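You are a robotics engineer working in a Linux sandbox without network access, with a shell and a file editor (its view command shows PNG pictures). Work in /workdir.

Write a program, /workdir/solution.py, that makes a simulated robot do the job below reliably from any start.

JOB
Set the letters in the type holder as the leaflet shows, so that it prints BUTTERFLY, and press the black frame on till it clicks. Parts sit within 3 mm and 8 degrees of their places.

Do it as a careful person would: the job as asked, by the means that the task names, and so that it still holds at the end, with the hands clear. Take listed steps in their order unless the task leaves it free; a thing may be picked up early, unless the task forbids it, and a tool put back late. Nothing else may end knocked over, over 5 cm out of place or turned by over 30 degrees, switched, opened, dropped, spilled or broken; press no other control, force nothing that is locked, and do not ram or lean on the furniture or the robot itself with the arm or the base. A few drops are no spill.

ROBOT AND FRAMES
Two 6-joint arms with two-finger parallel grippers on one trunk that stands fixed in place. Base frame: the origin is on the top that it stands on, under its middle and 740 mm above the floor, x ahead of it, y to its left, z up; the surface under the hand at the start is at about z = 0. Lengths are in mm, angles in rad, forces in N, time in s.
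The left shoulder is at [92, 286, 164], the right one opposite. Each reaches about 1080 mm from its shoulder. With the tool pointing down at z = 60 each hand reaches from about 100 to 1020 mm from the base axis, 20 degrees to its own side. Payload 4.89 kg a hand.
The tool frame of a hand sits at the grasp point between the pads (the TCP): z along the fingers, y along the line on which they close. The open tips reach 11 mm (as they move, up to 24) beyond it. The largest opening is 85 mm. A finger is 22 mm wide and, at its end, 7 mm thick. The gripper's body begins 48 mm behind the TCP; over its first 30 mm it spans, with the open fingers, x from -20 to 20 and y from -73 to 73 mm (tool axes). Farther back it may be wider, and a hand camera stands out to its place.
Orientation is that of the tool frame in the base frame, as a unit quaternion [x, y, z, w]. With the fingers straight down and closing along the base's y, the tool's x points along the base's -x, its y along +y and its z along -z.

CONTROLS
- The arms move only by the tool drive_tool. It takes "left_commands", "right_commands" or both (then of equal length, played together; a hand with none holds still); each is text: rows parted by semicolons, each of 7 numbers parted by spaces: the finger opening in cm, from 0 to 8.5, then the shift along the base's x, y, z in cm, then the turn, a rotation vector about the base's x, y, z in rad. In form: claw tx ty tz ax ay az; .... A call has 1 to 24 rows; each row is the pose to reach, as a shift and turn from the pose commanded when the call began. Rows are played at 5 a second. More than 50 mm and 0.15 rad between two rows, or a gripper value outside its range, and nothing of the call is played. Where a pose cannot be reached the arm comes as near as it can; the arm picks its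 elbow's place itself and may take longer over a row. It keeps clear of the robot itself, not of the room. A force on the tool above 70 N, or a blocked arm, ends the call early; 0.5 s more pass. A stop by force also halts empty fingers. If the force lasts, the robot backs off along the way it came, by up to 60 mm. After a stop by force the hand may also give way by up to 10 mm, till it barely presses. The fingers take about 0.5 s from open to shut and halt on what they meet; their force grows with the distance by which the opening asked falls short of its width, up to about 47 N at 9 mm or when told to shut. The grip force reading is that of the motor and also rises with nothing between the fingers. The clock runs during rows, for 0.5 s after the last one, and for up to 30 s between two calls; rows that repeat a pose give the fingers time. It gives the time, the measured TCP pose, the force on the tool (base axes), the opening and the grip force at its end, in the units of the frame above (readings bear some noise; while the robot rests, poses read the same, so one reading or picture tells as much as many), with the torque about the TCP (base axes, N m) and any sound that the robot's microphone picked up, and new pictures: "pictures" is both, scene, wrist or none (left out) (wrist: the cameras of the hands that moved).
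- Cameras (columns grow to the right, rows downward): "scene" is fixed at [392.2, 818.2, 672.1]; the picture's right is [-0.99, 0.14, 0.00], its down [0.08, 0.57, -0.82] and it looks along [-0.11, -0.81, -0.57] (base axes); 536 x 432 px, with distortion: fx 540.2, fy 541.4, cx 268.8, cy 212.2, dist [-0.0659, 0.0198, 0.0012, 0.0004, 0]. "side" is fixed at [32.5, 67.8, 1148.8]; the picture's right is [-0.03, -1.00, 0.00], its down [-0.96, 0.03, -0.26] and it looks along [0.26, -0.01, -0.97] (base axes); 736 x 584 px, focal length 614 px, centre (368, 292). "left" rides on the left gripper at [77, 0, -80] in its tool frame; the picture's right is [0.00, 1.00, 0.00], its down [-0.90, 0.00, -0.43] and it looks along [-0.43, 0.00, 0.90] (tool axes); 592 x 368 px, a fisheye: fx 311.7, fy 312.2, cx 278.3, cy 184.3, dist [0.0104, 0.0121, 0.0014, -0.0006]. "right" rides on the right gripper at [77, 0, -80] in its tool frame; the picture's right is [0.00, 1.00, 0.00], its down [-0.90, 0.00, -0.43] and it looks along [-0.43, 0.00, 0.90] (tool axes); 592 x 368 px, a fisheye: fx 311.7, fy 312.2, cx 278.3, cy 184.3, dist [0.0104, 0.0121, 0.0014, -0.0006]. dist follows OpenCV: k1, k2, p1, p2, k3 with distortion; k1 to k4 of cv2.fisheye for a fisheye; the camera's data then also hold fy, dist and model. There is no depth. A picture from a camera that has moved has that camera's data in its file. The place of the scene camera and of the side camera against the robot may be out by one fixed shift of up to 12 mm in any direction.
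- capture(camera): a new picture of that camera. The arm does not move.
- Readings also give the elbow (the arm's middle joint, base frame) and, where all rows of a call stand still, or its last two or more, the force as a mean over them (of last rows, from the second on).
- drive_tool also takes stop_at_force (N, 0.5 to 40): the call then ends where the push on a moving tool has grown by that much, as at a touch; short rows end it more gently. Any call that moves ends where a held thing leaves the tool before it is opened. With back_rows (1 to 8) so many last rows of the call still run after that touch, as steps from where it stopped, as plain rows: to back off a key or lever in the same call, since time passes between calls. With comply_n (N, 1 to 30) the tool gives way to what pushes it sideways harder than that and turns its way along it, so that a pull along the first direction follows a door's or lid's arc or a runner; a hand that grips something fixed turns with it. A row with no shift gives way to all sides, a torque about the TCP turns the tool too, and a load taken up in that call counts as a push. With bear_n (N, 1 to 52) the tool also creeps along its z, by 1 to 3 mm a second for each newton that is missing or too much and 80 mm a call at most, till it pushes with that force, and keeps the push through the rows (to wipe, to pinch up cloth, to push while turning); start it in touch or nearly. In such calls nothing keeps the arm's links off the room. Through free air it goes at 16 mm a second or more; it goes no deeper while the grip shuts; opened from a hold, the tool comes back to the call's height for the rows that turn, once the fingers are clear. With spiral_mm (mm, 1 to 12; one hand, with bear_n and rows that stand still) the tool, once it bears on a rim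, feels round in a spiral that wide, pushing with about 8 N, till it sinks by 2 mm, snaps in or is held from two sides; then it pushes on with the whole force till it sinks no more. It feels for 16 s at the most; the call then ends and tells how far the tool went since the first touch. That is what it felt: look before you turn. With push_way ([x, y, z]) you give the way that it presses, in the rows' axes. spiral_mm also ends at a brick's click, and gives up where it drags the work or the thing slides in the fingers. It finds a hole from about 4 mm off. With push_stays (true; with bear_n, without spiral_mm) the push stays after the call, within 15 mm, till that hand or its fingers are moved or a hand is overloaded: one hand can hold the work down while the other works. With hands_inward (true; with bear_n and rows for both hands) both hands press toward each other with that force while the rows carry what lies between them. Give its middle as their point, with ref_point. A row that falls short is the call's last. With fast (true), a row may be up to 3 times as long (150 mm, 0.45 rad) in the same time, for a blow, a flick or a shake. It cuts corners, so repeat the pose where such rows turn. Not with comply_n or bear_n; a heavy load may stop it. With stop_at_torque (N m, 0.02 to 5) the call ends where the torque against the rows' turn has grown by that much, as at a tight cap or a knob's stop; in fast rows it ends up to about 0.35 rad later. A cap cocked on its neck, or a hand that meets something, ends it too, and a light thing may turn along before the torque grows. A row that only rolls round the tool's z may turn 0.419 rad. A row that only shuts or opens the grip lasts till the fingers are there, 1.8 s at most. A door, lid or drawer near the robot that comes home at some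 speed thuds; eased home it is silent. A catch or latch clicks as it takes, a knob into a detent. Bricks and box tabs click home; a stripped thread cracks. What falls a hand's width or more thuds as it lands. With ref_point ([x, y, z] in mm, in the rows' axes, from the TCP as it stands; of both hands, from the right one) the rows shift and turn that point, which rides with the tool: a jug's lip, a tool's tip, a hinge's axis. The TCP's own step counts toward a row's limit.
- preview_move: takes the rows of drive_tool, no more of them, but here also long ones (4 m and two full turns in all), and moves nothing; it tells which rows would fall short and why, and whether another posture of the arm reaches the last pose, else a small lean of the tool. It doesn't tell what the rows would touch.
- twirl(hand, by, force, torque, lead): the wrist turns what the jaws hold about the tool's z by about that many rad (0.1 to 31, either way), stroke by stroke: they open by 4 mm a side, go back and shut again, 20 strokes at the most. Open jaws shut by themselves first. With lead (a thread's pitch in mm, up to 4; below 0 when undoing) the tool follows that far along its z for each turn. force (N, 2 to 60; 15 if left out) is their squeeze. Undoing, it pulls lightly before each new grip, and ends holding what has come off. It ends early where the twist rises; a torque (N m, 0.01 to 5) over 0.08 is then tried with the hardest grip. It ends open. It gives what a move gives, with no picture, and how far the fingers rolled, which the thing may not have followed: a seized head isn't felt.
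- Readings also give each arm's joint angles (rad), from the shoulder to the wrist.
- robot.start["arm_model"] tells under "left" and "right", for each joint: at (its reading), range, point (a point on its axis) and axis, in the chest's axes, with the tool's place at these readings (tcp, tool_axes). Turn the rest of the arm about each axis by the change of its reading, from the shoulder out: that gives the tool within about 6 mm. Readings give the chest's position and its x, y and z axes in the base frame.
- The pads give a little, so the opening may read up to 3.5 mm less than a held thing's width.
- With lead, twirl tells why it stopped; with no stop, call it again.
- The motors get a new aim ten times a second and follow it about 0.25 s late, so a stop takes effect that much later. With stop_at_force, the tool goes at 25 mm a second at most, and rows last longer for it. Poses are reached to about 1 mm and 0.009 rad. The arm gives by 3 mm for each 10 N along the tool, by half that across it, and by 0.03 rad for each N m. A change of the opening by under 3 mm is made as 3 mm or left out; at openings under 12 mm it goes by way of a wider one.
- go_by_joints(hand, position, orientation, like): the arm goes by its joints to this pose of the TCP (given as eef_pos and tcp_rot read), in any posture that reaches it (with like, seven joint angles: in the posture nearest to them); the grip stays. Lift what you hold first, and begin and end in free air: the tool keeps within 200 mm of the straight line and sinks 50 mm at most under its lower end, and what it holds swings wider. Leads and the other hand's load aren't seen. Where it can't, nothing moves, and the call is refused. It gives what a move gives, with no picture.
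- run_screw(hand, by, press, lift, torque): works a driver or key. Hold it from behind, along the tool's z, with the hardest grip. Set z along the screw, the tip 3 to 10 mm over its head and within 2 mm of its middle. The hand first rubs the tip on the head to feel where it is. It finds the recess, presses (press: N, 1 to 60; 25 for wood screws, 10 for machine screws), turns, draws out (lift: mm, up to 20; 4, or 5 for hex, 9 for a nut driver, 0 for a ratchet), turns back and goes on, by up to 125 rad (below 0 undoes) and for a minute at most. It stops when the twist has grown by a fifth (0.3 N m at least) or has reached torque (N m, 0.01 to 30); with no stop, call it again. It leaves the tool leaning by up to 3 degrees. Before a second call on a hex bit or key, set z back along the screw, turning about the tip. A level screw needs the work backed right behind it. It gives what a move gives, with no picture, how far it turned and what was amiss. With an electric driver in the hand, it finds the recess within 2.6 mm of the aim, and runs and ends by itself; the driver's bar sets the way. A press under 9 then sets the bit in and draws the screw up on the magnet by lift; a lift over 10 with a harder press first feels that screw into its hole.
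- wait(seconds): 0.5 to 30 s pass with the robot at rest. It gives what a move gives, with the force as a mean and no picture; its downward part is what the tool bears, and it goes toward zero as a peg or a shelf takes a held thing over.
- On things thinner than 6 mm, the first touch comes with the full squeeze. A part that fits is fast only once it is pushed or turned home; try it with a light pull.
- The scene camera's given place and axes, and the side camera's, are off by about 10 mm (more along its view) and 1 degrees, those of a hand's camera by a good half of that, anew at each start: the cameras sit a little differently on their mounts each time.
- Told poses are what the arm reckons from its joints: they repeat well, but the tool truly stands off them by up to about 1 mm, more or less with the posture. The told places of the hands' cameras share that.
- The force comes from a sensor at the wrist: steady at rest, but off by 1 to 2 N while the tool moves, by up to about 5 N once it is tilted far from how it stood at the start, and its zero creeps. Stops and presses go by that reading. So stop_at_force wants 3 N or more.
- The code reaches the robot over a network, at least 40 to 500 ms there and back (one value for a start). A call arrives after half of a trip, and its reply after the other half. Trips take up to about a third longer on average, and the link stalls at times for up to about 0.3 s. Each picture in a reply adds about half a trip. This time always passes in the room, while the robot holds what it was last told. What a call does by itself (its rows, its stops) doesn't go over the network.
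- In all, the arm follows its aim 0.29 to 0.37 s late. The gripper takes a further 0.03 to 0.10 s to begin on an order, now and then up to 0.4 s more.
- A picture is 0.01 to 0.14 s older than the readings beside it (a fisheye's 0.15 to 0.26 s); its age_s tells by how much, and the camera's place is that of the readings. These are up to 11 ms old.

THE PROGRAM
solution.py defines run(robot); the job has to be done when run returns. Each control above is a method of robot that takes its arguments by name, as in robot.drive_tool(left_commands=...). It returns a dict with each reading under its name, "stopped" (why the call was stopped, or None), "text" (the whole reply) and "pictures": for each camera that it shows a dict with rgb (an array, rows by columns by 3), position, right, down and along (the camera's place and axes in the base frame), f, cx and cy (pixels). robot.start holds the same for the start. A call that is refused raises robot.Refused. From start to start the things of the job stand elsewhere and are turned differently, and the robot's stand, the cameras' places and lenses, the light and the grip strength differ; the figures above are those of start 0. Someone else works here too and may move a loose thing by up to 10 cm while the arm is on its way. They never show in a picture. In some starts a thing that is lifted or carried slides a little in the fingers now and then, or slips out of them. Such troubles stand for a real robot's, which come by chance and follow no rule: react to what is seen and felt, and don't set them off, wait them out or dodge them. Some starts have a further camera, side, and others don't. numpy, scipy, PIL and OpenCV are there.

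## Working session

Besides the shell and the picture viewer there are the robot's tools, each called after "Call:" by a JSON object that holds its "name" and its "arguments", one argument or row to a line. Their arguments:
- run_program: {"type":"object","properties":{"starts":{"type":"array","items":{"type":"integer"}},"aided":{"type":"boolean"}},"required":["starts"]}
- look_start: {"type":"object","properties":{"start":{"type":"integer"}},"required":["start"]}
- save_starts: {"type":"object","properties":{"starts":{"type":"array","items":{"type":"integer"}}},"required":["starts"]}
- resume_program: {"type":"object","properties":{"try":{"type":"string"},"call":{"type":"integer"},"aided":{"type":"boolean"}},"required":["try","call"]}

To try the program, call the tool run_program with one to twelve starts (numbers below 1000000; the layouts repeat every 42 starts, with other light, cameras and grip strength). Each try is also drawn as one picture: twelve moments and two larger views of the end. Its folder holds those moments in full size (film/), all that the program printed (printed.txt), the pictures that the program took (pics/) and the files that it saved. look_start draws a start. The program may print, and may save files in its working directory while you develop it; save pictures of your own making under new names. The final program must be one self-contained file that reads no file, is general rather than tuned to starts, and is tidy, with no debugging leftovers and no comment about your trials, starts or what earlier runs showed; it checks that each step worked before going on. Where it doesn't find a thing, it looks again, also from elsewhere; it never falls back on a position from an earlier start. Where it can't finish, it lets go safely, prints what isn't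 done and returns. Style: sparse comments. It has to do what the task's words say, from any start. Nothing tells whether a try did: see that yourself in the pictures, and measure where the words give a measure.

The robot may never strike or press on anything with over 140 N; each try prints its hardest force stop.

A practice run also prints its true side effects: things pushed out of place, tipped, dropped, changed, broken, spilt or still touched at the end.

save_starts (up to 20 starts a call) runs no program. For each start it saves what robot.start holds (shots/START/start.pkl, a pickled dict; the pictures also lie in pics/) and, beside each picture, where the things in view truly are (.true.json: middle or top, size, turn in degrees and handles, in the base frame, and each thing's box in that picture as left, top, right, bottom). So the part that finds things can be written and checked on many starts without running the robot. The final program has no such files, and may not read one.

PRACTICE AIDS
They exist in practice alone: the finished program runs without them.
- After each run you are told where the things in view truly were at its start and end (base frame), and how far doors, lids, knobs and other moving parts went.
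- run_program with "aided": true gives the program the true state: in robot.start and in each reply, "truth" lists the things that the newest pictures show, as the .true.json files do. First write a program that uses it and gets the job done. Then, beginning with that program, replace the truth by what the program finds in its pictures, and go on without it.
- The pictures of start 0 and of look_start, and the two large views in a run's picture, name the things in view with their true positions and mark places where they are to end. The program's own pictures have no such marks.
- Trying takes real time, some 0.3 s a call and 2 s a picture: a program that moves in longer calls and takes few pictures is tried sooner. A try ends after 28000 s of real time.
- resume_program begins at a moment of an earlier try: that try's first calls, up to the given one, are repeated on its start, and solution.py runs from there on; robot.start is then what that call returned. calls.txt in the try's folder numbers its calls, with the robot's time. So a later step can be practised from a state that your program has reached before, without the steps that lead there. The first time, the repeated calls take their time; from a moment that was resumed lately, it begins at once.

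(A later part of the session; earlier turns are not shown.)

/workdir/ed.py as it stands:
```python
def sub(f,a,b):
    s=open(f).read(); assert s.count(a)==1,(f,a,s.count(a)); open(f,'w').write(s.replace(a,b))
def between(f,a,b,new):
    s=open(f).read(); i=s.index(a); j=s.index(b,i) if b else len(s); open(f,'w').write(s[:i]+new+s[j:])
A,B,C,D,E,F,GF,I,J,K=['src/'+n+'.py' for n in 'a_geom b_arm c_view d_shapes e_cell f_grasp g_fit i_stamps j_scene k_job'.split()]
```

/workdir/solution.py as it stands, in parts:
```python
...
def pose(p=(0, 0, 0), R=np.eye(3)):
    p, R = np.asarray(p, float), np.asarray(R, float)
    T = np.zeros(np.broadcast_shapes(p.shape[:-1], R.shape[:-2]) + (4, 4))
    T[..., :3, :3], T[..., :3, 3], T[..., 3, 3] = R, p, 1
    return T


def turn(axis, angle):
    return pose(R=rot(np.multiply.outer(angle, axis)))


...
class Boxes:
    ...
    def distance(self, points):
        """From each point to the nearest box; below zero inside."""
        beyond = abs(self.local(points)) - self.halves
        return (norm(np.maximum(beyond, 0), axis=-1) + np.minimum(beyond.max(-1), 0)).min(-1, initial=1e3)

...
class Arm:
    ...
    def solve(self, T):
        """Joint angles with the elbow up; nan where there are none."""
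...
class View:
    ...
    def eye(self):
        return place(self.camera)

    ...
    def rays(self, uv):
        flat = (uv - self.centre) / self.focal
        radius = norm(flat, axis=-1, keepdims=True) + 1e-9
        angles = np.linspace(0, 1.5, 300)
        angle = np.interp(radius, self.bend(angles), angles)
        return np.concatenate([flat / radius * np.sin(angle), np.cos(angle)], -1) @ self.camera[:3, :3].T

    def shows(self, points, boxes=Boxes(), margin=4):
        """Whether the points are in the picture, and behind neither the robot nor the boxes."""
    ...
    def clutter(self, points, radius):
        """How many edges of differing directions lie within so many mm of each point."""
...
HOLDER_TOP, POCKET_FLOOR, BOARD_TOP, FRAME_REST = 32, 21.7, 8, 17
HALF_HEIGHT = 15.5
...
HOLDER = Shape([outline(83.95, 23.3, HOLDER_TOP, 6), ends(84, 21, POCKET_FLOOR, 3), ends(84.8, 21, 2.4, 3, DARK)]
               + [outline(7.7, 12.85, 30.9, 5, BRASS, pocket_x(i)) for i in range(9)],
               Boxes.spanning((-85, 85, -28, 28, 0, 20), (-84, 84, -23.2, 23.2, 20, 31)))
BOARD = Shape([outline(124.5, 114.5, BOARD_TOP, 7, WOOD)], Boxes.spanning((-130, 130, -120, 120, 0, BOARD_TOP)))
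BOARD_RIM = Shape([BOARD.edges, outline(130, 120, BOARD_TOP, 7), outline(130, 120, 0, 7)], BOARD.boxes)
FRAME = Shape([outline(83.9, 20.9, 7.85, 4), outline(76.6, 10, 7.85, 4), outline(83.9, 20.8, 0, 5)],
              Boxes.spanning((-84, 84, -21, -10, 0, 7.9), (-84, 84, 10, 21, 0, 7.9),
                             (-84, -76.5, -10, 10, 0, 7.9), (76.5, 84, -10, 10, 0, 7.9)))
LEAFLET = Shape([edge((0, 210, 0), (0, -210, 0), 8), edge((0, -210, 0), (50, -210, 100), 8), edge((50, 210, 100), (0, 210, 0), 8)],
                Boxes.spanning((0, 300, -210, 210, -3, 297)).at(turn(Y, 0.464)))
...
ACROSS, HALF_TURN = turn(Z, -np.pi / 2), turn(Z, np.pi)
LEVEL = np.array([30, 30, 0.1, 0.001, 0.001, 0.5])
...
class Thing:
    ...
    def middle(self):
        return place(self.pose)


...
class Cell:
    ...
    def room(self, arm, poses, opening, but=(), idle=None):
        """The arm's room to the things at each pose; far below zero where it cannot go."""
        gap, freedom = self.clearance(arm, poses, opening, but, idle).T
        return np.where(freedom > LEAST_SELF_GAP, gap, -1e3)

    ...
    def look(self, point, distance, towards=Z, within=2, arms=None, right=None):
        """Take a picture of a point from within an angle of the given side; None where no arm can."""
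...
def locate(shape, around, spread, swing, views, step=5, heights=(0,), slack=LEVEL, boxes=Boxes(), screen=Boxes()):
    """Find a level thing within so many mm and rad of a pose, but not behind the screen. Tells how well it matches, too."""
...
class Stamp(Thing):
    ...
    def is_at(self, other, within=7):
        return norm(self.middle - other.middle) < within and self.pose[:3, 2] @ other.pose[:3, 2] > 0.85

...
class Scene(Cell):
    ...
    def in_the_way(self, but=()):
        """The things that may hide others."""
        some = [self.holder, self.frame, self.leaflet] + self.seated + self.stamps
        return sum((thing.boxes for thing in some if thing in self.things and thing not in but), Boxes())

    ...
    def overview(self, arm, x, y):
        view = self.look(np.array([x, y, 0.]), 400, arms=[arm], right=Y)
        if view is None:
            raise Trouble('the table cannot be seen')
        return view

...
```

```bash
cd /workdir && cat final.sh && cat ed.py && cat src/k_job.py
```

```text
cat src/[a-z]_*.py | grep -v '# dev$' | sed -e :a -e '/^\n*$/{$d;N;ba' -e '}' > solution.py; python3 -c "import solution"
def sub(f,a,b):
    s=open(f).read(); assert s.count(a)==1,(f,a,s.count(a)); open(f,'w').write(s.replace(a,b))
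def between(f,a,b,new):
    s=open(f).read(); i=s.index(a); j=s.index(b,i) if b else len(s); open(f,'w').write(s[:i]+new+s[j:])
A,B,C,D,E,F,GF,I,J,K=['src/'+n+'.py' for n in 'a_geom b_arm c_view d_shapes e_cell f_grasp g_fit i_stamps j_scene k_job'.split()]
# ---------------------------------------------------------------- the job

SQUEEZE, RAILS_GAP = 9, 25
NUDGES = [(0, 0), (-0.9, 0), (0.9, 0), (0, 0.9), (0, -0.9), (0, 0), (-1.5, 0.7), (1.5, -0.7), (-1.5, -0.7), (1.5, 0.7)]


class Job:
    def __init__(self, robot):
        self.scene = Scene(robot)
        self.planner = Planner(self.scene)
        self.arm = self.thing = self.held = self.width = self.source = None
        self.clicked, self.mishaps = False, []

    # ---- holding things

    def creep(self, goal, force=6):
        """Move slowly until something is touched. Tells whether it was."""
        return self.checked(self.arm.slide(goal, stride=2, stop_at_force=force))

    def guide(self, goal, **options):
        """A straight move with a load that should touch nothing. Tells what stopped it, if anything did."""
        return self.checked(self.arm.slide(goal, stop_at_force=12, **options))

    def carry(self, goal, **options):
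        try:
            self.scene.travel(self.arm, goal, **options)
        except Trouble as trouble:
            self.checked(str(trouble))
            raise
        self.checked(None)

    def checked(self, stopped):
        """Make sure after a move that the load is still there."""
        if self.thing and stopped and 'left the tool' in stopped:
            note('left', self.arm.gap)  # dev
            self.arm.grip(self.arm.opening)
        if self.thing and self.arm.gap < self.width - 5:
            self.mishaps.append(place(self.arm.tcp))
            self.let_go()
            self.scene.rise(self.arm)
            raise Lost(place(self.arm.tcp))
        return stopped

    def approach(self, thing, grasp):
        """Bring the open hand near a thing, and take a picture."""
        scene, path = self.scene, grasp.way_in(thing)
        self.arm = grasp.arm
        if scene.room(self.arm, path, grasp.opening + 8, idle=grasp.idle).min() > 4:
            grasp.opening += 8
        scene.park(scene.other(self.arm), grasp.idle)
        scene.travel(self.arm, pose(grasp.away) @ grasp.tool(thing), grasp.opening, [path], hold=2, pictures='wrist')
        return scene.snap(self.arm)

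    def take(self, thing, grasp):
        arm, tool = self.arm, grasp.tool(thing)
        near = pose(0.7 * grasp.away) @ tool
        stopped = arm.follow(np.concatenate([line(arm.aim, near), line(near, tool)]), stride=10, stop_at_force=8)
        if not stopped:
            arm.grip(grasp.width - SQUEEZE)
            note('gap', arm.gap)  # dev
        if stopped or not -4 < arm.gap - grasp.width < (7 if grasp.skew else 2):
            self.mishaps.append(thing.middle)
            arm.grip(grasp.opening)
            arm.withdraw(grasp.away)
            raise Trouble(stopped or 'the grip missed')
        self.scene.replace(thing, None)
        self.thing, self.width, self.source = thing, grasp.width, (tool @ inv(grasp.grip), grasp.away)
        self.hold(inv(grasp.grip))
        self.guide(pose(grasp.away) @ tool)

    def hold(self, T):
        self.held, self.scene.load = T, self.thing.shape.boxes.at(T)

    def let_go(self):
        self.thing, self.scene.load = None, Boxes()
        self.arm.grip(self.width + SPARE)

    def measure_hold(self, view):
        """See how the load sits in the fingers."""
        shape, T = self.thing.shape, view.tool @ self.held
        shifts = grid(np.arange(-8, 9), [0], np.arange(-5, 11)) @ view.tool[:3, :3].T
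        poses = displaced(T, np.outer(np.linspace(-0.3, 0.3, 13), [0, 0, 0, *view.tool[:3, 1]]))
        scores = search(shape, poses, shifts, [view], 2) - 0.004 * norm(shifts, axis=1)
        i, j = np.unravel_index(np.argmax(scores), scores.shape)
        guesses = [Thing(shape, T, HELD), Thing(shape, pose(shifts[j]) @ poses[i], HELD)]
        matches = [fit([guess], [view], (3, 2, 1.5)) for guess in guesses]
        best = int(matches[1] > matches[0] + 0.07)
        note('hold', np.array(matches), offset(T, guesses[best].pose))  # dev
        if matches[best] > 0.3:
            self.hold(inv(view.tool) @ guesses[best].pose)

    def put_down(self, stand, away):
        thing, arm = self.thing, self.arm
        self.carry(pose(away) @ stand @ inv(self.held), hold=2, pictures='wrist')
        self.measure_hold(self.scene.snap(arm))
        tool = stand @ inv(self.held)
        if not self.guide(pose(6 * unit(away)) @ tool):
            self.creep(pose(-4 * Z) @ tool, 4)
        note('put', place(arm.tcp) - place(tool))  # dev
        thing.pose = thing.expected = pose((place(arm.tcp) - place(tool)) * [1, 1, 0]) @ stand
        self.let_go()
        self.scene.things.append(thing)
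        arm.withdraw(away)

    def put_back(self):
        """Return the load, if there is one, to where it came from."""
        if self.thing:
            try:
                self.put_down(*self.source)
            except Lost as lost:
                self.scene.track(lost.where)

    def sight_holder(self, over):
        """Bring the load over the holder, wherever that stands now, and see how it is held."""
        scene = self.scene
        for _ in range(3):
            before = scene.holder.middle
            self.carry(scene.holder.pose @ over @ inv(self.held), hold=2, pictures='wrist')
            view = scene.snap(self.arm)
            if not scene.follow_holder(view, 40, 0.1, scene.load.at(view.tool)):
                scene.recover_holder(self.arm)
            if norm(scene.holder.middle - before) < 8:
                return self.measure_hold(view)
        raise Trouble('the holder does not stay in its place')

    def lower(self, seat, nudge, clear):
        """Let the load down from the clear height onto its seat. Goes up again, and tells so, if it catches."""
        tool = seat @ pose([*nudge, 0]) @ inv(self.held)
        self.checked(self.arm.slide(pose(clear * Z) @ tool))
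        self.creep(pose(-2 * Z) @ tool)
        note('down', nudge, place(inv(seat) @ self.arm.tcp @ self.held))  # dev
        if place(self.arm.tcp)[2] - place(tool)[2] < 4.5:
            return True
        self.checked(self.arm.slide(pose(clear * Z) @ tool))
        return False

    def hover(self, seat, height):
        """Go level, and then down, to a height over a seat. Tells what stopped it, if anything did."""
        goal = pose(height * Z) @ seat @ inv(self.held)
        self.checked(self.arm.slide(pose(max(0, place(self.arm.aim)[2] - place(goal)[2]) * Z) @ goal))
        return self.guide(goal, hold=2, pictures='wrist')

    # ---- the stamps

    def pick(self, stamp, grasp):
        """Take a stamp after a last look at it, unless that look calls for a new plan."""
        seen = self.scene.review(stamp, self.approach(stamp, grasp))
        if seen:
            change = offset(stamp.pose, seen.pose)
            note('seen', seen.letter, seen.match, seen.likeness, change)  # dev
            if seen.letter == stamp.letter and norm(change[3:]) < 0.25:
                if self.scene.room(self.arm, grasp.way_in(seen), grasp.opening, [seen]).min() > 0.5:
                    self.take(seen, grasp)
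                elif norm(change[:3]) < 1:
                    raise NoWay('no room for the fingers')

    def enter(self, index):
        """Lower the held stamp into its pocket, feeling about if it catches."""
        scene = self.scene
        for nudge in NUDGES:
            if nudge == (0, 0):
                stopped = self.hover(scene.seat(index), 15)
                view = scene.snap(self.arm)
                if stopped or not scene.follow_holder(view, 0, 0, scene.load.at(view.tool)):
                    raise Trouble(stopped or 'the holder has moved')
                self.measure_hold(view)
                if index and apply(inv(self.held), [(-11, 0, 8), (-11, 0, 24)])[:, 0].max() > PITCH - 7.4:
                    raise Trouble('the fingers would meet the letter before')
            if self.lower(scene.seat(index) @ pose(-0.3 * X), nudge, 13):
                return
        raise Trouble('the stamp does not go in')

    def insert(self, index):
        scene, arm, stamp = self.scene, self.arm, self.thing
        self.sight_holder(pose(82 * Z))
        try:
            self.enter(index)
        except Trouble:
            self.guide(pose(45 * Z) @ arm.aim)
            scene.recover_holder(arm)
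            raise
        self.let_go()
        arm.withdraw(55 * Z, hold=2, pictures='wrist')
        view = scene.snap(arm)
        scene.follow_holder(view, 0, 0, stamp.shape.boxes.at(scene.seat(index)))
        if not self.sits(index, view) and not self.sits(index, scene.look(place(scene.seat(index)), 150)):
            raise Lost(place(scene.seat(index)))
        stamp.pose = scene.seat(index)
        scene.seated.append(stamp)
        scene.things.append(stamp)

    def sits(self, index, view):
        """Whether the view shows the right letter, the right way round, in a pocket."""
        seat = self.scene.seat(index)
        stamp = Stamp(seat, HELD)
        if view:
            stamp.study([view], self.scene.in_the_way(self.scene.stamps))
        miss = offset(seat, stamp.pose)
        note('sits', stamp.letter, stamp.match, stamp.likeness, miss)  # dev
        return stamp.letter == WORD[index] and norm(miss[:3]) < 3 and norm(miss[3:]) < 0.14

    def advance(self, stamps, deliver):
        """Deliver one of the stamps, or bring it a step closer to that. Tells whether there was a way to try."""
        for stamp in sorted(stamps, key=lambda stamp: (len(stamp.failed), tilt(stamp.pose) > 0.6, -stamp.merit)):
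            for grasp in self.planner.plans(stamp):
                note('>', stamp.letter, stamp.middle, round(np.degrees(tilt(stamp.pose))), grasp.name, grasp.stand is not None and place(grasp.stand))  # dev
                try:
                    self.pick(stamp, grasp)
                    if self.thing and grasp.stand is None:
                        deliver()
                    elif self.thing:
                        self.thing.renew()
                        self.put_down(grasp.stand, grasp.stand_away)
                except Lost as lost:
                    note('lost', lost.where)  # dev
                    self.scene.track(lost.where)
                except Trouble as trouble:
                    note('trouble', trouble)  # dev
                    stamp.failed.add(grasp.name)
                    if isinstance(trouble, NoWay) and not self.thing and stamp in self.scene.things:
                        continue
                    self.put_back()
                    for other in self.scene.stamps:
                        other.looks += other.failed is stamp.failed
                    self.scene.leads.append(stamp.middle)
                return True
        return False

    def bring(self, letter, deliver, done):
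        """Find a stamp with the letter, stand it up if need be, and deliver it. As a last resort the fingers may brush the cloth."""
        stuck = 0
        for _ in range(40):
            self.scene.clutter.pose = pose()
            stamps = self.scene.candidates(letter)
            self.scene.clutter.pose = pose(-8 * stuck * Z)
            if not done() and not self.advance(stamps, deliver):
                stuck += 1
                if stuck > 4:
                    raise Trouble(f'no arm can take the stamp {letter}')
                for stamp in stamps:
                    stamp.failed.clear()
                    stamp.looks += 1
                    self.scene.leads.append(stamp.middle)
            if done():
                return
        raise Trouble(f'too many attempts with the stamp {letter}')

    def set_letter(self, index):
        self.bring(WORD[index], lambda: self.insert(index), lambda: len(self.scene.seated) > index)

    def restore_spare(self, letter, home):
        """After a mishap near a spare stamp, see that it stands as it stood."""
        def in_place():
            misses = [offset(home, stamp.pose) for stamp in self.scene.stamps if stamp.letter == letter]
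            return any(norm(miss[:3]) < 35 and norm(miss[3:]) < 0.4 for miss in misses)

        if any(norm((mishap - place(home))[:2]) < 170 for mishap in self.mishaps):
            self.scene.leads = [place(home)]
            self.bring(letter, lambda: self.put_down(home, APPROACH * Z), in_place)

    # ---- the frame

    def pick_frame(self, plans, earlier_view):
        """Take the frame in the first of these ways that the arm can come in for."""
        scene = self.scene
        for grasp in plans:
            note('> frame', scene.frame.middle, yaw(scene.frame.pose), grasp.name)  # dev
            try:
                view = self.approach(scene.frame, grasp)
            except NoWay:
                continue
            if not scene.follow_frame([view] if scene.frame.slack is LEVEL else [earlier_view, view]):
                raise Lost(scene.frame.middle)
            self.take(scene.frame, grasp)
            return grasp
        raise Trouble('no arm can take the frame')

    def turn_frame_over(self, path):
        frame = self.thing
        self.carry(pose(20 * Z) @ path[0])
        for tool in path:
            if self.guide(tool, stride=15) and self.guide(tool, stride=15):
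                raise Trouble('the frame does not pivot')
        self.let_go()
        self.scene.things.append(frame)
        self.arm.withdraw(APPROACH * Z)

    def lower_frame(self):
        scene, frame = self.scene, self.thing
        for nudge in NUDGES:
            if nudge == (0, 0):
                self.sight_holder(pose([0, -55, 75]))
                self.hover(scene.frame_seat(), 25)
                self.arm.sounds = ''
            if self.lower(scene.frame_seat(), nudge, 24):
                frame.pose = scene.frame_seat()
                scene.things.append(frame)
                return self.let_go()
        raise Trouble('the frame does not go over the letters')

    def press_frame(self):
        """Press on both rails with the fingertips, harder and harder, until it clicks."""
        arm = self.arm
        above = self.scene.frame_seat() @ pose((14 + fingertip(RAILS_GAP)) * Z) @ pose(R=self.held[:3, :3].T)
        arm.withdraw(16 * Z)
        arm.grip(RAILS_GAP)
        for along in 0, 40, -40:
            tool = above @ pose(along * X)
            arm.slide(tool)
            self.creep(pose(-10 * Z) @ tool)
            for force in range(16, 49, 8):
                if not self.clicked:
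                    arm.drive(np.zeros((8, 6)), bear_n=force)
                    self.clicked = 'snap' in arm.sounds or 'click' in arm.sounds
                    note('press', force, place(arm.tcp), arm.force, arm.sounds)  # dev
            arm.withdraw(10 * Z)
            if self.clicked:
                return

    def fit_frame(self):
        """A frame that has fallen and then does not click lies on its wrong face: it goes back to its rest to be turned over."""
        scene, planner = self.scene, self.planner
        hint, fallen, upside_down = None, False, False
        for _ in range(14):
            try:
                view, hint = scene.sight_frame(hint), None
                if upside_down and norm(scene.frame.middle - place(scene.frame_home)) < 25:
                    self.turn_frame_over(self.pick_frame(planner.flips(scene.frame), view).path)
                    upside_down = False
                    continue
                seat = None if upside_down else scene.frame_seat()
                grasp = self.pick_frame(planner.frame_plans(scene.frame, seat, scene.frame_home), view)
                if grasp.stand is None:
                    self.lower_frame()
                    self.press_frame()
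                    upside_down = fallen
                else:
                    scene.frame.slack = LEVEL
                    self.put_down(grasp.stand, grasp.stand_away)
            except Lost as lost:
                note('lost', lost.where)  # dev
                hint, fallen, upside_down = lost.where, True, False
            except Trouble as trouble:
                note('trouble', trouble)  # dev
                self.put_back()
            if self.clicked:
                return
        raise Trouble('the frame does not click on')

    # ---- the whole

    def work(self):
        self.scene.survey()
        spares = {stamp.letter: stamp.pose for stamp in self.scene.stamps if stamp.likeness > 0.85 and stamp.letter not in WORD}
        note('survey', self.scene.holder.middle, self.scene.frame and self.scene.frame.middle, self.scene.leaflet in self.scene.things, ''.join(s.letter or '?' for s in self.scene.stamps), *spares)  # dev
        checkpoint(self, 's')  # dev
        for index in range(len(WORD)):
            self.set_letter(index)
            checkpoint(self, index)  # dev
        self.fit_frame()
        for letter, home in spares.items():
            self.restore_spare(letter, home)

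    def leave(self):
        """Put down what is still held, and lift both hands clear."""
        try:
            self.put_back()
        except Trouble:
            if self.thing:
                self.arm.slide(pose(-place(self.arm.aim)[2] * Z) @ self.arm.aim, stride=2, stop_at_force=4)
                self.let_go()
        for arm in self.scene.arms:
            self.scene.rise(arm, 220)

    def undone(self):
        if self.clicked:
            return 'a spare stamp may be out of place'
        missing = WORD[len(self.scene.seated):]
        return f'the letters {missing} and the frame are not set' if missing else 'the frame is not on'


def run(robot):
    job = Job(robot)
    try:
        job.work()
    except (Trouble, robot.Refused) as trouble:
        print(f'Not done: {job.undone()} ({trouble}).')
    else:
        print(f'{WORD} is set, and the frame has clicked on.')
    job.leave()
```

```bash
cd /workdir && cat src/c_view.py && cat src/j_scene.py
```

```text
# ---------------------------------------------------------------- pictures

BINS = 12


def sample(image, uv):
    flat = uv.reshape(-1, 2).astype(np.float32)
    padded = np.resize(flat, (-(-max(len(flat), 1) // 1024), 1024, 2))
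    values = cv2.remap(image, padded, None, cv2.INTER_CUBIC, borderMode=cv2.BORDER_REPLICATE)
    return values.reshape(-1, *image.shape[2:])[:len(flat)].reshape(uv.shape[:-1] + image.shape[2:])


def blur(image, sigma):
    return cv2.GaussianBlur(image, (0, 0), sigma)


def disc(radius):
    return cv2.getStructuringElement(cv2.MORPH_ELLIPSE, (2 * radius + 1, 2 * radius + 1))


class View:
    """A picture of a hand camera, with the capsules of the robot's links as they stood."""

    def __init__(self, arm, picture, links):
        self.arm, self.lens, self.links = arm, picture, links
        axes = Rotation.from_matrix(np.column_stack([picture['right'], picture['down'], picture['along']])).as_matrix()
        self.tool = pose(place(arm.tcp), axes @ MOUNT[:3, :3].T)
        self.fingers = hand_boxes(arm.gap, True).at(self.tool)
        self.rgb = picture['rgb']
        self.size = np.array(self.rgb.shape[1::-1])
        self.noise = np.median(norm(np.diff(self.tone, axis=1), axis=2))
        self.known = np.full(self.rgb.shape[:2], np.nan, np.float32)
        self.focal, self.centre = np.array([picture['f'], picture['fy']]), np.array([picture['cx'], picture['cy']])

    @property
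    def camera(self):
        return self.tool @ MOUNT @ self.arm.mount

    @property
    def eye(self):
        return place(self.camera)

    @property
    def tone(self):
        return self.filtered()[0]

    def bend(self, angle):
        return angle * np.polyval([*self.lens['dist'][::-1], 1], angle ** 2)

    def pixels(self, local):
        radius = norm(local[..., :2], axis=-1, keepdims=True) + 1e-9
        return self.centre + self.focal * local[..., :2] / radius * self.bend(np.arctan2(radius, local[..., 2:]))

    def project(self, points):
        camera = self.camera
        return self.pixels((points - place(camera)) @ camera[:3, :3])

    def rays(self, uv):
        flat = (uv - self.centre) / self.focal
        radius = norm(flat, axis=-1, keepdims=True) + 1e-9
        angles = np.linspace(0, 1.5, 300)
        angle = np.interp(radius, self.bend(angles), angles)
        return np.concatenate([flat / radius * np.sin(angle), np.cos(angle)], -1) @ self.camera[:3, :3].T

    def shows(self, points, boxes=Boxes(), margin=4):
        """Whether the points are in the picture, and behind neither the robot nor the boxes."""
        uv, eye = self.project(points), self.eye
        seen = ((uv > margin) & (uv < self.size - 1 - margin)).all(-1)
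        seen[seen] = ~(self.fingers.grown(1) + boxes).hide(points[seen], eye)
        for a, b, radius in self.links:
            seen[seen] = segment_distance(a, b, eye, points[seen]) > radius - 12
        return seen

    @functools.lru_cache(maxsize=48)
    def filtered(self):
        """Tones with even noise; the strength, from 0 to 1, and the direction of sharp edges."""
        tone = blur(np.sqrt(self.rgb.astype(np.float32) + 8), 0.6)
        dy, dx = np.gradient(blur(tone, 0.6), axis=(0, 1))
        xx, xy, yy = (blur(dot(a, b), 0.7) for a, b in ((dx, dx), (dx, dy), (dy, dy)))
        slope = np.sqrt(np.hypot(xx - yy, 2 * xy))
        sharp = slope - 0.8 * cv2.morphologyEx(slope, cv2.MORPH_OPEN, disc(4))
        sharp = np.maximum(sharp - 1.5 * np.median(sharp), 0)
        ridge = np.clip(4 * slope / (cv2.dilate(slope, disc(1)) + 1e-6) - 3, 0, 1)
        return tone, ridge * sharp / (sharp + 0.12), np.arctan2(2 * xy, xx - yy) / 2

    def discount(self, points, directions):
        """Let these edges, which are explained, speak for nothing else."""
        for a, b in self.project(points[:, None] + directions[:, None] * [[-5], [5]]):
            cv2.line(self.known, a.round().astype(int), b.round().astype(int), np.arctan2(*(b - a) * [1, -1]), 4)
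        View.evidence.cache_clear()

    def is_known(self, uv, normals):
        u, v = uv.round().astype(int).T
        return np.cos(2 * (np.arctan2(normals[:, 1], normals[:, 0]) - self.known[v, u])) > 0.6

    def fresh_edges(self):
        _, strength, direction = self.filtered()
        return strength * ~(np.cos(2 * (direction - self.known)) > 0.3), direction

    def evidence(self, reach):
        """For each direction of an edge's normal, how much speaks for such an edge within reach of each pixel."""
        strength, direction = self.fresh_edges()
        maps = np.array([strength * np.maximum(np.cos(2 * (direction - i * np.pi / BINS)), 0) ** 3 for i in range(BINS)])
        maps = np.array([blur(cv2.dilate(m, disc(reach - 1)), 0.4 * reach + 0.3) for m in maps])
        return np.pad(maps - 0.7 * maps.mean(0), ((0, 0), (1, 1), (1, 1)))

    def clutter(self, points, radius):
        """How many edges of differing directions lie within so many mm of each point."""
        strength, direction = self.fresh_edges()
        sums = cv2.integral(np.maximum(strength - 0.2, 0)[..., None] * np.dstack([direction * 0 + 1, np.cos(2 * direction), np.sin(2 * direction)]))
        uv, half = self.project(points), radius * self.focal / norm(points - self.eye, axis=1, keepdims=True)
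        (u0, v0), (u1, v1) = (np.clip(uv + side * half + 1, 0, self.size).astype(int).T for side in (-1, 1))
        inside = sums[v1, u1] - sums[v0, u1] - sums[v1, u0] + sums[v0, u0]
        return (inside[:, 0] - norm(inside[:, 1:], axis=1)) / half[:, 0]

    def chroma(self, points):
        """Logarithms of red and of blue over green."""
        logs = np.log(sample(self.tone, self.project(points)))
        return 2 * (logs[:, ::2] - logs[:, 1:2])

    def trace(self, points, directions):
        """Pixels of edge points and the edges' normals, which point to their right."""
        uv = self.project(points)
        along = unit(self.project(points + 0.1 * directions) - uv + 1e-9)
        return uv, along[..., ::-1] * [-1, 1]

    def find_edges(self, uv, normals, colours, reach):
        """Distance along each normal to the edge nearby, and its contrast."""
        steps = np.arange(-reach - 1, reach + 1.01, 0.25)
        across, along = uv[:, None] + steps[:, None] * normals[:, None], normals[:, None, ::-1] * [1, -1]
        profiles = (sample(self.tone, across - 0.7 * along) + sample(self.tone, across + 0.7 * along)) / 2
        change, steps = profiles[:, 4:] - profiles[:, :-4], steps[2:-2]
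        slope = np.where(colours.any(1)[:, None], dot(change, colours[:, None]), norm(change, axis=2))
        before, here, after = slope[:, :-2], slope[:, 1:-1], slope[:, 2:]
        peaks = np.where((here >= before) & (here > after), np.maximum(here, 0), 0)
        pick = np.arange(len(uv)), np.argmax(np.sqrt(peaks) * np.exp(-0.5 * (steps[1:-1] / reach) ** 2), 1)
        shift = (before - after)[pick] / np.minimum((before - 2 * here + after)[pick], -1e-6) / 8
        return steps[1:-1][pick[1]] + np.clip(shift, -0.25, 0.25), peaks[pick]


# ---------------------------------------------------------------- keeping track of the table

class Scene(Cell):
    """The cell, with what the cameras have found in it."""

    def __init__(self, robot):
        super().__init__(robot)
        self.frame = self.frame_home = self.leaflet = self.clutter = None
        self.seated, self.leads, self.outskirts = [], [], []
        self.unknown = Thing(Shape([], Boxes.spanning((0, 750, -700, 700, 0, 70), (690, 900, -900, 900, 0, 1200))))
        self.ends = {self.right: Thing(WALL, ACROSS @ pose(570 * X)), self.left: Thing(SHELF, inv(ACROSS) @ pose([570, -900, 0]))}
        self.slope = Thing(Shape([], (LEAFLET.boxes.grown(260 * Y)).at(pose(390 * X))))
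        self.things = [self.unknown, self.slope, *self.ends.values()]

    @property
    def stamps(self):
        return [thing for thing in self.things if isinstance(thing, Stamp) and thing not in self.seated]

    def in_the_way(self, but=()):
        """The things that may hide others."""
        some = [self.holder, self.frame, self.leaflet] + self.seated + self.stamps
        return sum((thing.boxes for thing in some if thing in self.things and thing not in but), Boxes())

    def replace(self, old, new):
        self.things = [thing for thing in self.things if thing is not old] + [new] * (new is not None)
        return new

    def discount_fixtures(self, view):
        fixtures = [(BOARD_RIM if thing.shape is BOARD else LEAFLET, thing.pose) for thing in self.things if thing.shape in (BOARD, LEAFLET)]
        for points, directions, _ in [visible_edges(shape, T, view) for shape, T in fixtures]:
            view.discount(points, directions)

    def overview(self, arm, x, y):
        view = self.look(np.array([x, y, 0.]), 400, arms=[arm], right=Y)
        if view is None:
            raise Trouble('the table cannot be seen')
        return view

    def find_holder(self, arm):
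        for x, y in (330, 0), (260, -100), (260, 100):
            view = self.overview(arm, x, y)
            holder, match = locate(HOLDER, pose([x - 50, y, 0]) @ ACROSS, (160, 200), 0.5, [view], 5, (-12, 0, 12), LEVEL + 12 * np.eye(6)[2])
            if match > 0.5:
                ray = holder.middle + HOLDER_TOP * Z - view.eye
                return Thing(HOLDER, pose(-ray * holder.middle[2] / ray[2]) @ holder.pose), view
        raise Trouble('the holder is not to be seen')

    def calibrate(self, arm):
        """Find the holder and, from several views of it, how the arm's camera sits."""
        for attempt in range(3):
            if attempt or self.holder is None:
                holder, self.survey_view = self.find_holder(arm)
                self.holder = self.replace(self.holder, holder)
            views = [self.look(self.holder.middle + 16 * Z, 190 + 15 * attempt, arms=[arm], right=right)
                     for right in (Y, arm.sign * X, -arm.sign * X)]
            if all(views) and calibrate(arm, self.holder, views) > 0.5:
                return views
        raise Trouble('the views of the holder do not agree')

    def find_surroundings(self, arm):
        """The board and the table's end on one side, and whatever else lies about there."""
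        x, y, _ = self.holder.middle
        for shift in 0, 70, -70:
            view = self.overview(arm, x + 30 - abs(shift), y - (320 + shift) * arm.sign)
            board, match = locate(BOARD, pose([x + 50, y - 245 * arm.sign, 0]), (130, 130), 0.4, [view], 6)
            if match > 0.3:
                self.things.append(board)
                break
        around = pose([x, y, 0]) @ turn(Z, -arm.sign * np.pi / 2) @ pose(650 * X)
        end, match = locate(self.ends[arm].shape, around, (0, 130), 0, [view], 3)
        self.replace(self.ends[arm], end if match > 0.3 else Thing(end.shape, around @ pose(-60 * X)))
        return view

    def find_clutter(self, views):
        """Mark everything large that is neither bare table nor known."""
        xs, ys = np.arange(130, 700, 10), np.arange(-750, 750, 10)
        points = grid(xs, ys, [5])
        known = sum((thing.boxes for thing in self.things), Boxes()).grown(12)
        odd = np.zeros(len(points), np.uint8)
        for view in views:
            seen = view.shows(points, known) & (norm(points - view.eye, axis=1) < 600)
            colours = view.chroma(points[seen])
            odd[seen] |= (colours - np.median(colours, 0)) @ [0.7, 0.7] > 0.25
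        odd = cv2.morphologyEx(odd.reshape(len(xs), -1), cv2.MORPH_CLOSE, disc(1))
        odd = cv2.morphologyEx(odd, cv2.MORPH_OPEN, np.ones((3, 3)))
        spans = []
        for (mask, height), i in itertools.product([(odd, 20), (cv2.erode(odd, disc(2)), 50)], range(0, len(xs), 2)):
            runs = np.flatnonzero(np.diff(mask[i:i + 2].max(0), prepend=0, append=0)).reshape(-1, 2)
            spans += [(xs[i] - 5, xs[i] + 15, ys[a] - 5, ys[b - 1] + 5, 0, height) for a, b in runs]
        self.clutter = self.replace(self.clutter, Thing(Shape([], Boxes.spanning(*spans))))

    def tour(self, arm, slant=0):
        """Views of one side of the table."""
        stops = [(170, 170), (170, 340), (0, 340), (0, 170), (-170, 340), (-170, 170), (170 * arm.sign, 0)]
        x, y, _ = self.holder.middle
        views = [self.look(np.array([max(110, x + dx), y - dy * arm.sign, 15]), 235, Z + (slant + 1e-3) * X, 0.6, [arm]) for dx, dy in stops]
        return [view for view in views if view]

    def survey(self):
        for arm in self.arms:
            self.rise(arm, 350)
        views, wide = [], []
        for arm in self.right, self.left:
            views += self.calibrate(arm)
            if arm is self.right:
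                self.leaflet, match = locate(LEAFLET, pose(self.holder.middle + 200 * X), (120, 120), 0.2, [self.survey_view], 6)
                if match > 0.25:
                    self.slope.pose = self.leaflet.pose @ pose(-390 * X)
            wide.append(self.find_surroundings(arm))
            views += self.tour(arm)
        boards = [thing for thing in self.things if thing.shape is BOARD]
        fit([self.holder] + boards, views + wide, (3, 2, 2, 1.5), arms=self.arms)
        self.leaflet, match = locate(LEAFLET, pose((self.holder.middle - self.leaflet.middle) * Y) @ self.leaflet.pose, (0, 120), 0, views, 3)
        if match > 0.25:
            self.replace(self.slope, self.leaflet)
        self.find_frame(wide[:1], views)
        self.replace(self.unknown, Thing(WALL, self.leaflet.pose @ pose(180 * X)))
        self.find_clutter(wide + views)
        self.unseen = self.scan(views, self.holder.middle, (330, 470))

    def find_frame(self, wide, near):
        around = pose(self.holder.middle + [130, -260, FRAME_REST]) @ ACROSS
        frame, match = locate(FRAME, around, (150, 180), 0.6, wide, screen=self.leaflet.boxes)
        near = views_of(frame.middle, near, Boxes())
        if near:
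            frame, match = locate(FRAME, frame.pose, (10, 16), 0.04, near, 2)
        if match > 0.3:
            self.frame, self.frame_home = self.replace(self.frame, frame), frame.pose

    def seat(self, index):
        return self.holder.pose @ pose([pocket_x(index), 0, POCKET_FLOOR + HALF_HEIGHT])

    def frame_seat(self):
        return self.holder.pose @ pose(HOLDER_TOP * Z)

    def follow_holder(self, view, spread, swing, hidden=Boxes()):
        """Measure the holder anew, and carry its stamps along. Tells whether it was seen."""
        guesses = [pose(self.holder.middle * [1, 1, 0]) @ turn(Z, yaw(self.holder.pose))]
        hidden = hidden + self.in_the_way([self.holder] + self.seated)
        if spread:
            guesses.append(locate(HOLDER, guesses[0], (spread, spread), swing, [view], 2 + spread / 50, boxes=hidden)[0].pose)
        best, least = None, 0.38 if spread else 0.25
        for T in guesses:
            holder, change = Thing(HOLDER, T, NEARLY_LEVEL), T @ inv(self.holder.pose)
            match = fit([holder], [view], (3, 2, 1.5), sum((stamp.boxes.at(change) for stamp in self.seated), hidden))
            note('holder', match, offset(self.holder.pose, holder.pose))  # dev
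            if match > least:
                best, least = holder, match + 0.03
        if best:
            self.holder = self.replace(self.holder, best)
            for index, stamp in enumerate(self.seated):
                stamp.pose = self.seat(index)
        return best is not None

    def recover_holder(self, arm):
        for shift in 0 * Y, 90 * Y, -90 * Y:
            view = self.look(self.holder.middle + shift + 30 * Z, 260, arms=[arm])
            if view and self.follow_holder(view, 130, 0.8):
                return
        raise Trouble('the holder is not to be seen')

    def follow_frame(self, views):
        """Measure the frame anew, close to where it is thought to be. Tells whether it was seen."""
        frame, match = locate(FRAME, self.frame.pose, (12, 12), 0.05, views, 2, slack=self.frame.slack, boxes=self.in_the_way([self.frame]))
        note('frame', match, offset(self.frame.pose, frame.pose))  # dev
        if match > 0.4:
            frame.failed = self.frame.failed
            self.frame = self.replace(self.frame, frame)
        return match > 0.4

    def sight_frame(self, hint):
        """Find the frame where it was last seen, or else near the hint, or anywhere on that side. Gives a view of it."""
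        if hint is None and self.frame:
            view = self.look(self.frame.middle, 230)
            if view and self.follow_frame([view]):
                return view
            hint = self.frame.middle
        self.frame = self.replace(self.frame, None)
        places = [] if hint is None else [hint, hint + 90 * Y, hint - 90 * Y]
        for point in places + list(self.holder.middle + grid([90, -90], [-280, -140, 0, 140], [0])):
            point = point * [1, 1, 0]
            view = self.look(point, 300)
            if view:
                rough, match = locate(FRAME, pose(point) @ ACROSS, (126, 126), np.pi / 2, [view], 6, (4, 20, 42), ANYHOW,
                                      self.in_the_way([self.holder]), self.leaflet.boxes)
                note('frame search', match, rough.middle)  # dev
                closer = match > 0.3 and self.look(rough.middle, 210, unit(rough.pose[:3, 0]) * 0.3 + Z)
                if closer and self.settle_frame(rough, [view, closer]):
                    self.search_at(self.frame.middle)
                    return closer
        raise Trouble('the frame is not to be seen')

    def settle_frame(self, rough, views):
        """Work out what the frame lies on, or else how it leans. Tells whether the views bear that out."""
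        ray, boxes = rough.middle - views[0].eye, self.in_the_way()
        heading = yaw(rough.pose @ HALF_TURN if rough.pose[:3, 0] @ self.holder.pose[:3, 0] < 0 else rough.pose)
        fits = [locate(FRAME, pose(rough.middle + ray * (height - rough.middle[2]) / ray[2]) @ turn(Z, heading), (39, 39), 0.08, views, 3, boxes=boxes)
                for height in (0, BOARD_TOP, FRAME_REST, HOLDER_TOP, POCKET_FLOOR + 2 * HALF_HEIGHT)]
        for start, _ in sorted(fits, key=lambda pair: -pair[1])[:2]:
            frame = Thing(FRAME, start.pose, ANYHOW)
            match = fit([frame], views, (6, 4, 3, 2, 2), boxes) - 0.06
            fits.append((Thing(FRAME, frame.pose, HELD), match))
        frame, match = max(fits, key=lambda pair: pair[1])
        note('frame settled', np.array([m for _, m in fits]), frame.middle)  # dev
        if match > 0.4:
            self.frame = self.replace(None, frame)
            self.frame_home = frame.pose if self.frame_home is None else self.frame_home
        return match > 0.4

    def scan(self, views, centre, spread, earlier=None):
        """Add the stamps that the views show around a point. Tells which places they leave unseen."""
        boxes = self.in_the_way()
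        for view in views:
            self.discount_fixtures(view)
        busy, unseen = busy_spots(self, centre, spread, views, boxes)
        clutter = self.clutter.boxes
        found = find_stamps(self, [spot for spot in busy if clutter.distance(spot * [1, 1, 0]) > 0], views, boxes, earlier)
        self.things += [stamp for stamp in found if stamp.merit > 0.6 or clutter.distance(stamp.middle) > 25 or earlier and stamp.is_at(earlier, 3)]
        return unseen

    def miss(self, point):
        """Note that a stamp has left this place."""
        self.leads.append(point)
        self.outskirts += list(point + grid([-100, 100], [-100, 100], [0]))

    def track(self, point):
        """Begin the search for a stamp that has fallen at this place."""
        self.miss(point)
        if self.holder.boxes.distance(point * [1, 1, 0]) < 80:
            self.search_holder()

    def review(self, stamp, view):
        """Look for a stamp where it is thought to be, and for new ones around it. Gives None if it is gone."""
        shown = view.shows(apply(stamp.pose, STAMP.edges[:, :3]), self.in_the_way([stamp])).mean()
        if shown < 0.4:
            return stamp
        self.things.remove(stamp)
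        known = self.stamps
        self.scan([view], stamp.middle, (60, 60), stamp)
        near = [new for new in self.stamps if new not in known and norm(new.middle - stamp.middle) < 20]
        for new in near:
            if shown < 0.75 and new.is_at(stamp, 3):
                return self.replace(new, stamp)
            if new.is_at(stamp):
                new.inherit(stamp)
                return new
        if shown < 0.75 and not near:
            return self.replace(None, stamp)
        if stamp.merit > 0.55 and not near:
            self.miss(stamp.middle)
        return None

    def inspect(self, stamp):
        """One more look at a stamp whose letter is in doubt: first from above, then at its rubber face."""
        stamp.looks += 1
        if stamp.looks == 1:
            view = self.look(stamp.middle, 160)
            if view:
                self.review(stamp, view)
        elif tilt(stamp.pose) < 0.6 and not stamp.letter:
            self.things.remove(stamp)
        elif tilt(stamp.pose) < 2:
            view = self.look(stamp.middle, 150, stamp.pose[:3, 2] + 0.8 * Z, 0.45)
            if view:
                again = Stamp(stamp.pose, stamp.slack)
                again.study([view], self.in_the_way([stamp]))
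                if again.letter:
                    again.inherit(stamp)
                    self.replace(stamp, again)

    def search_at(self, point):
        view = self.look(point * [1, 1, 0] + 15 * Z, 235)
        if view:
            for stamp in self.stamps:
                if norm((stamp.middle - point)[:2]) < 110:
                    self.review(stamp, view)
            self.scan([view], point, (150, 150))
            self.unseen = self.unseen[(norm(self.unseen - point, axis=1) > 130) | ~view.shows(self.unseen, margin=15)]
        self.unseen = self.unseen[norm((self.unseen - point)[:, :2], axis=1) > 60]
        self.leads = [lead for lead in self.leads if norm((lead - point)[:2]) > 40]

    def search_holder(self):
        """Look for stamps that have fallen onto the holder."""
        views = [self.look(self.holder.middle + HOLDER_TOP * Z, 200, Z + side * X) for side in (0.35, -0.35)]
        views = [view for view in views if view and self.follow_holder(view, 0, 0)]
        spots = apply(self.holder.pose, grid(np.arange(-72, 73, 24), [-11, 11], [HOLDER_TOP + 30]))
        found = find_stamps(self, spots, views, self.in_the_way())
        self.things += [stamp for stamp in found if stamp.likeness > 0.85 or stamp.merit > 0.56 and 0.6 < tilt(stamp.pose) < 2.5]

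    def blind_spot(self):
        """The middle of the largest patch of open table that no picture has shown."""
        points = self.unseen[::7]
        points = points[(points[:, 0] > 20) & (self.obstacles().distance(points) > 12)]
        for foot, _, radius in POLE[:1] + self.left.links()[:1] + self.right.links()[:1]:
            points = points[norm((points - foot)[:, :2], axis=1) > radius]
        counts = (norm(points[:, None] - points, axis=-1) < 70).sum(1)
        return points[counts.argmax()] if counts.max(initial=0) > 8 else None

    def search_side(self, arm, slant):
        """Go over one side of the table again. Only the look from straight above drops what was read for sure."""
        views = self.tour(arm, slant)
        for stamp in self.stamps:
            if (stamp.likeness < 0.85 or not slant) and views_of(stamp.middle, views, Boxes()):
                self.things.remove(stamp)
        self.scan(views, self.holder.middle - 200 * arm.sign * Y, (330, 320))

    def candidates(self, letter):
        """Stamps that bear the letter, or may do so. The search goes on for as long as there are none."""
        resorts = [functools.partial(self.search_side, arm, slant) for slant in (0, 0.5) for arm in self.arms] + [self.search_holder]
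        for _ in range(70):
            for stamp in self.stamps:
                if stamp.middle[2] > HOLDER_TOP and stamp.looks > 2:
                    self.things.remove(stamp)
            least = 0.55 if self.outskirts or any(stamp.merit > 0.55 and not stamp.letter and stamp.looks < 4 for stamp in self.stamps) else 0
            likely = [stamp for stamp in self.stamps if stamp.merit > least]
            named = [stamp for stamp in self.stamps if stamp.letter == letter]
            on_holder = [stamp for stamp in self.stamps if stamp.middle[2] > HOLDER_TOP and (stamp in named or tilt(stamp.pose) > 0.6)]
            doubtful = [stamp for stamp in likely if stamp.likeness < 0.8 and stamp.looks < 2]
            unread = [stamp for stamp in likely if not stamp.letter and stamp.match > 0.48 and stamp.looks < 4]
            lying = [stamp for stamp in likely if stamp.letter and stamp.likeness < 0.88 and tilt(stamp.pose) > 0.6 and stamp.looks < 4]
            if self.leads:
                self.search_at(self.leads[-1])
            elif on_holder or named:
                return on_holder or named
            elif doubtful:
                self.inspect(max(doubtful, key=lambda stamp: stamp.merit - 0.1 * stamp.looks - bool(stamp.letter)))
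            elif unread:
                return unread
            elif self.outskirts:
                self.search_at(self.outskirts.pop())
            elif lying:
                return lying
            elif self.blind_spot() is not None:
                self.search_at(self.blind_spot())
            elif resorts:
                resorts.pop()()
            else:
                break
            note('search', letter, ' '.join('%s%d,%d:%.2f' % (s.letter or '?', *s.middle[:2], s.merit) for s in self.stamps if s.likeness < 0.85 or s.letter == letter))  # dev
        raise Trouble(f'no stamp {letter} is to be seen')
```

```bash
cd /workdir && sed -n 183,196p src/f_grasp.py && sed -n 88,100p src/g_fit.py && sed -n 1,40p src/a_geom.py
```

```text
    def flips(self, frame):
        """Ways to take the frame by one end and turn it over where it lies."""
        for grasp in self.options(frame, ENTRIES[0], END_GRIPS, [42] * 4, [6, 7, 8, 9], [0] * 4):
            for stand in frame.pose, frame.pose @ HALF_TURN:
                path = stand @ toppling() @ (HALF_TURN if grasp.grip[2, 0] > 0 else pose())
                joints = grasp.arm.solve(path)
                if self.cell.room(grasp.arm, path, grasp.opening, [frame], grasp.idle).min() > 3 and abs(np.diff(joints, axis=0)).max() < 0.6:
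                    grasp.path = path
                    yield grasp


def raising(rest, width):
    """A resting pose of a lying stamp, with a grip that can stand it up."""
    angles = np.linspace(-swing, swing, 2 * int(swing * size / step / 2.5) + 1)
    thing = Thing(shape, sweep(shape, turn(Z, angles) @ pose(R=around[:3, :3]), positions, views, screen), slack)
    return thing, fit([thing], views, (4, 3, 2, 2), boxes)


def calibrate(arm, thing, views):
    """Work out how the camera sits on the hand from several views of a thing. Tells how well they then agree."""
    arm.mount, start, points = pose(), thing.pose, thing.shape.edges[::5, :3]
    sightings = [locate(thing.shape, start, (39, 39), 0.06, [view], 3, np.arange(-24, 25, 6), LEVEL + 12 * np.eye(6)[2])[0] for view in views]
    seen = [view.project(apply(sighting.pose, points)) for view, sighting in zip(views, sightings)]

    def misses(v):
        arm.mount, thing.pose = twist(v[:6]), displaced(start, v[6:])
"""Set the stamps of BUTTERFLY in the type holder and press the black frame on.

Everything is found with the hand cameras, by fitting edge models of the things
to pictures. Lengths are in mm, angles in rad, poses are 4 x 4 matrices.
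"""
import functools
import heapq
import itertools

import cv2
import numpy as np
from numpy.linalg import inv, norm
from scipy.optimize import least_squares
from scipy.spatial.transform import Rotation

WORD = 'BUTTERFLY'
X, Y, Z = np.eye(3)


class Trouble(Exception):
    """A step did not work."""


class NoWay(Trouble):
    """The arm cannot get there."""


class Lost(Trouble):
    """A thing is not where it should be."""

    def __init__(self, where):
        super().__init__('a thing is not where it should be')
        self.where = where


# ---------------------------------------------------------------- geometry

def dot(a, b):
    return (a * b).sum(-1)
```

```bash
cd /workdir && cp -r src src_037 && python3 - <<'EOF'
from ed import *
between(C,"    def rays(self, uv):","    def shows(","")
sub(C,"""        sums = cv2.integral(np.maximum(strength - 0.2, 0)[..., None] * np.dstack([direction * 0 + 1, np.cos(2 * direction), np.sin(2 * direction)]))
""","""        harmonics = np.dstack([np.ones_like(direction), np.cos(2 * direction), np.sin(2 * direction)])
        sums = cv2.integral(np.maximum(strength - 0.2, 0)[..., None] * harmonics)
""")
sub(F,"""                joints = grasp.arm.solve(path)
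                if self.cell.room(grasp.arm, path, grasp.opening, [frame], grasp.idle).min() > 3 and abs(np.diff(joints, axis=0)).max() < 0.6:
""","""                smooth = abs(np.diff(grasp.arm.solve(path), axis=0)).max() < 0.6
                if smooth and self.cell.room(grasp.arm, path, grasp.opening, [frame], grasp.idle).min() > 3:
""")
sub(GF,"""    sightings = [locate(thing.shape, start, (39, 39), 0.06, [view], 3, np.arange(-24, 25, 6), LEVEL + 12 * np.eye(6)[2])[0] for view in views]
""","""    heights, slack = np.arange(-24, 25, 6), LEVEL + 12 * np.eye(6)[2]
    sightings = [locate(thing.shape, start, (39, 39), 0.06, [view], 3, heights, slack)[0] for view in views]
""")
sub(J,"""        fixtures = [(BOARD_RIM if thing.shape is BOARD else LEAFLET, thing.pose) for thing in self.things if thing.shape in (BOARD, LEAFLET)]
        for points""","""        outlines = {BOARD: BOARD_RIM, LEAFLET: LEAFLET}
        fixtures = [(outlines[thing.shape], thing.pose) for thing in self.things if thing.shape in outlines]
        for points""")
sub(J,"""            view = self.overview(arm, x, y)
            holder, match = locate(HOLDER, pose([x - 50, y, 0]) @ ACROSS, (160, 200), 0.5, [view], 5, (-12, 0, 12), LEVEL + 12 * np.eye(6)[2])
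""","""            view, around = self.overview(arm, x, y), pose([x - 50, y, 0]) @ ACROSS
            holder, match = locate(HOLDER, around, (160, 200), 0.5, [view], 5, (-12, 0, 12), LEVEL + 12 * np.eye(6)[2])
""")
sub(J,"""        views = [self.look(np.array([max(110, x + dx), y - dy * arm.sign, 15]), 235, Z + (slant + 1e-3) * X, 0.6, [arm]) for dx, dy in stops]
""","""        points = [np.array([max(110, x + dx), y - dy * arm.sign, 15]) for dx, dy in stops]
        views = [self.look(point, 235, Z + (slant + 1e-3) * X, 0.6, [arm]) for point in points]
""")
sub(J,"""        self.leaflet, match = locate(LEAFLET, pose((self.holder.middle - self.leaflet.middle) * Y) @ self.leaflet.pose, (0, 120), 0, views, 3)
""","""        around = pose((self.holder.middle - self.leaflet.middle) * Y) @ self.leaflet.pose
        self.leaflet, match = locate(LEAFLET, around, (0, 120), 0, views, 3)
""")
sub(J,"""        frame, match = locate(FRAME, self.frame.pose, (12, 12), 0.05, views, 2, slack=self.frame.slack, boxes=self.in_the_way([self.frame]))
""","""        boxes = self.in_the_way([self.frame])
        frame, match = locate(FRAME, self.frame.pose, (12, 12), 0.05, views, 2, slack=self.frame.slack, boxes=boxes)
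""")
sub(J,"""        fits = [locate(FRAME, pose(rough.middle + ray * (height - rough.middle[2]) / ray[2]) @ turn(Z, heading), (39, 39), 0.08, views, 3, boxes=boxes)
                for height in (0, BOARD_TOP, FRAME_REST, HOLDER_TOP, POCKET_FLOOR + 2 * HALF_HEIGHT)]
""","""        heights = 0, BOARD_TOP, FRAME_REST, HOLDER_TOP, POCKET_FLOOR + 2 * HALF_HEIGHT
        guesses = [pose(rough.middle + ray * (height - rough.middle[2]) / ray[2]) @ turn(Z, heading) for height in heights]
        fits = [locate(FRAME, guess, (39, 39), 0.08, views, 3, boxes=boxes) for guess in guesses]
""")
sub(J,"""        self.things += [stamp for stamp in found if stamp.merit > 0.6 or clutter.distance(stamp.middle) > 25 or earlier and stamp.is_at(earlier, 3)]
""","""        self.things += [stamp for stamp in found
                        if stamp.merit > 0.6 or clutter.distance(stamp.middle) > 25 or earlier and stamp.is_at(earlier, 3)]
""")
sub(J,"""            least = 0.55 if self.outskirts or any(stamp.merit > 0.55 and not stamp.letter and stamp.looks < 4 for stamp in self.stamps) else 0
""","""            promising = any(stamp.merit > 0.55 and not stamp.letter and stamp.looks < 4 for stamp in self.stamps)
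            least = 0.55 if self.outskirts or promising else 0
""")
EOF
grep -n "class Shape" -A14 src/*.py | head -30; bash final.sh; awk 'length>138 {print FILENAME": "FNR": "length}' solution.py; wc -l solution.py; python3 -m pyflakes solution.py 2>&1 | head; grep -n "note(\|checkpoint\|open(\|pickle\|truth" solution.py
```

```text
src/d_shapes.py:31:class Shape:
src/d_shapes.py-32-    def __init__(self, edges, boxes):
src/d_shapes.py-33-        self.edges, self.boxes = np.vstack([np.zeros((0, 9)), *edges]), boxes
src/d_shapes.py-34-
src/d_shapes.py-35-
src/d_shapes.py-36-def pocket_x(index):
src/d_shapes.py-37-    return (4 - index) * PITCH
src/d_shapes.py-38-
src/d_shapes.py-39-
src/d_shapes.py-40-# A stamp's z points to its rubber face, its y to the top of its letter; the origin is its middle.
src/d_shapes.py-41-STAMP = Shape([outline(7, 11.95, -15.2, 4), outline(7, 11.95, -6.5, 4), uprights(6.9, 11.9, -15.5, -6.5, 4),
src/d_shapes.py-42-               uprights(6.85, 8.9, -6.5, 13, 4), outline(6.7, 8.6, 14.2, 3)],
src/d_shapes.py-43-              Boxes.spanning((-7, 7, -12, 12, -15.5, -6.5), (-6.8, 6.8, -8.7, 8.7, -6.5, 14.2)))
src/d_shapes.py-44-HOLDER = Shape([outline(83.95, 23.3, HOLDER_TOP, 6), ends(84, 21, POCKET_FLOOR, 3), ends(84.8, 21, 2.4, 3, DARK)]
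src/d_shapes.py-45-               + [outline(7.7, 12.85, 30.9, 5, BRASS, pocket_x(i)) for i in range(9)],
1961 solution.py
python3.13: No module named pyflakes
```

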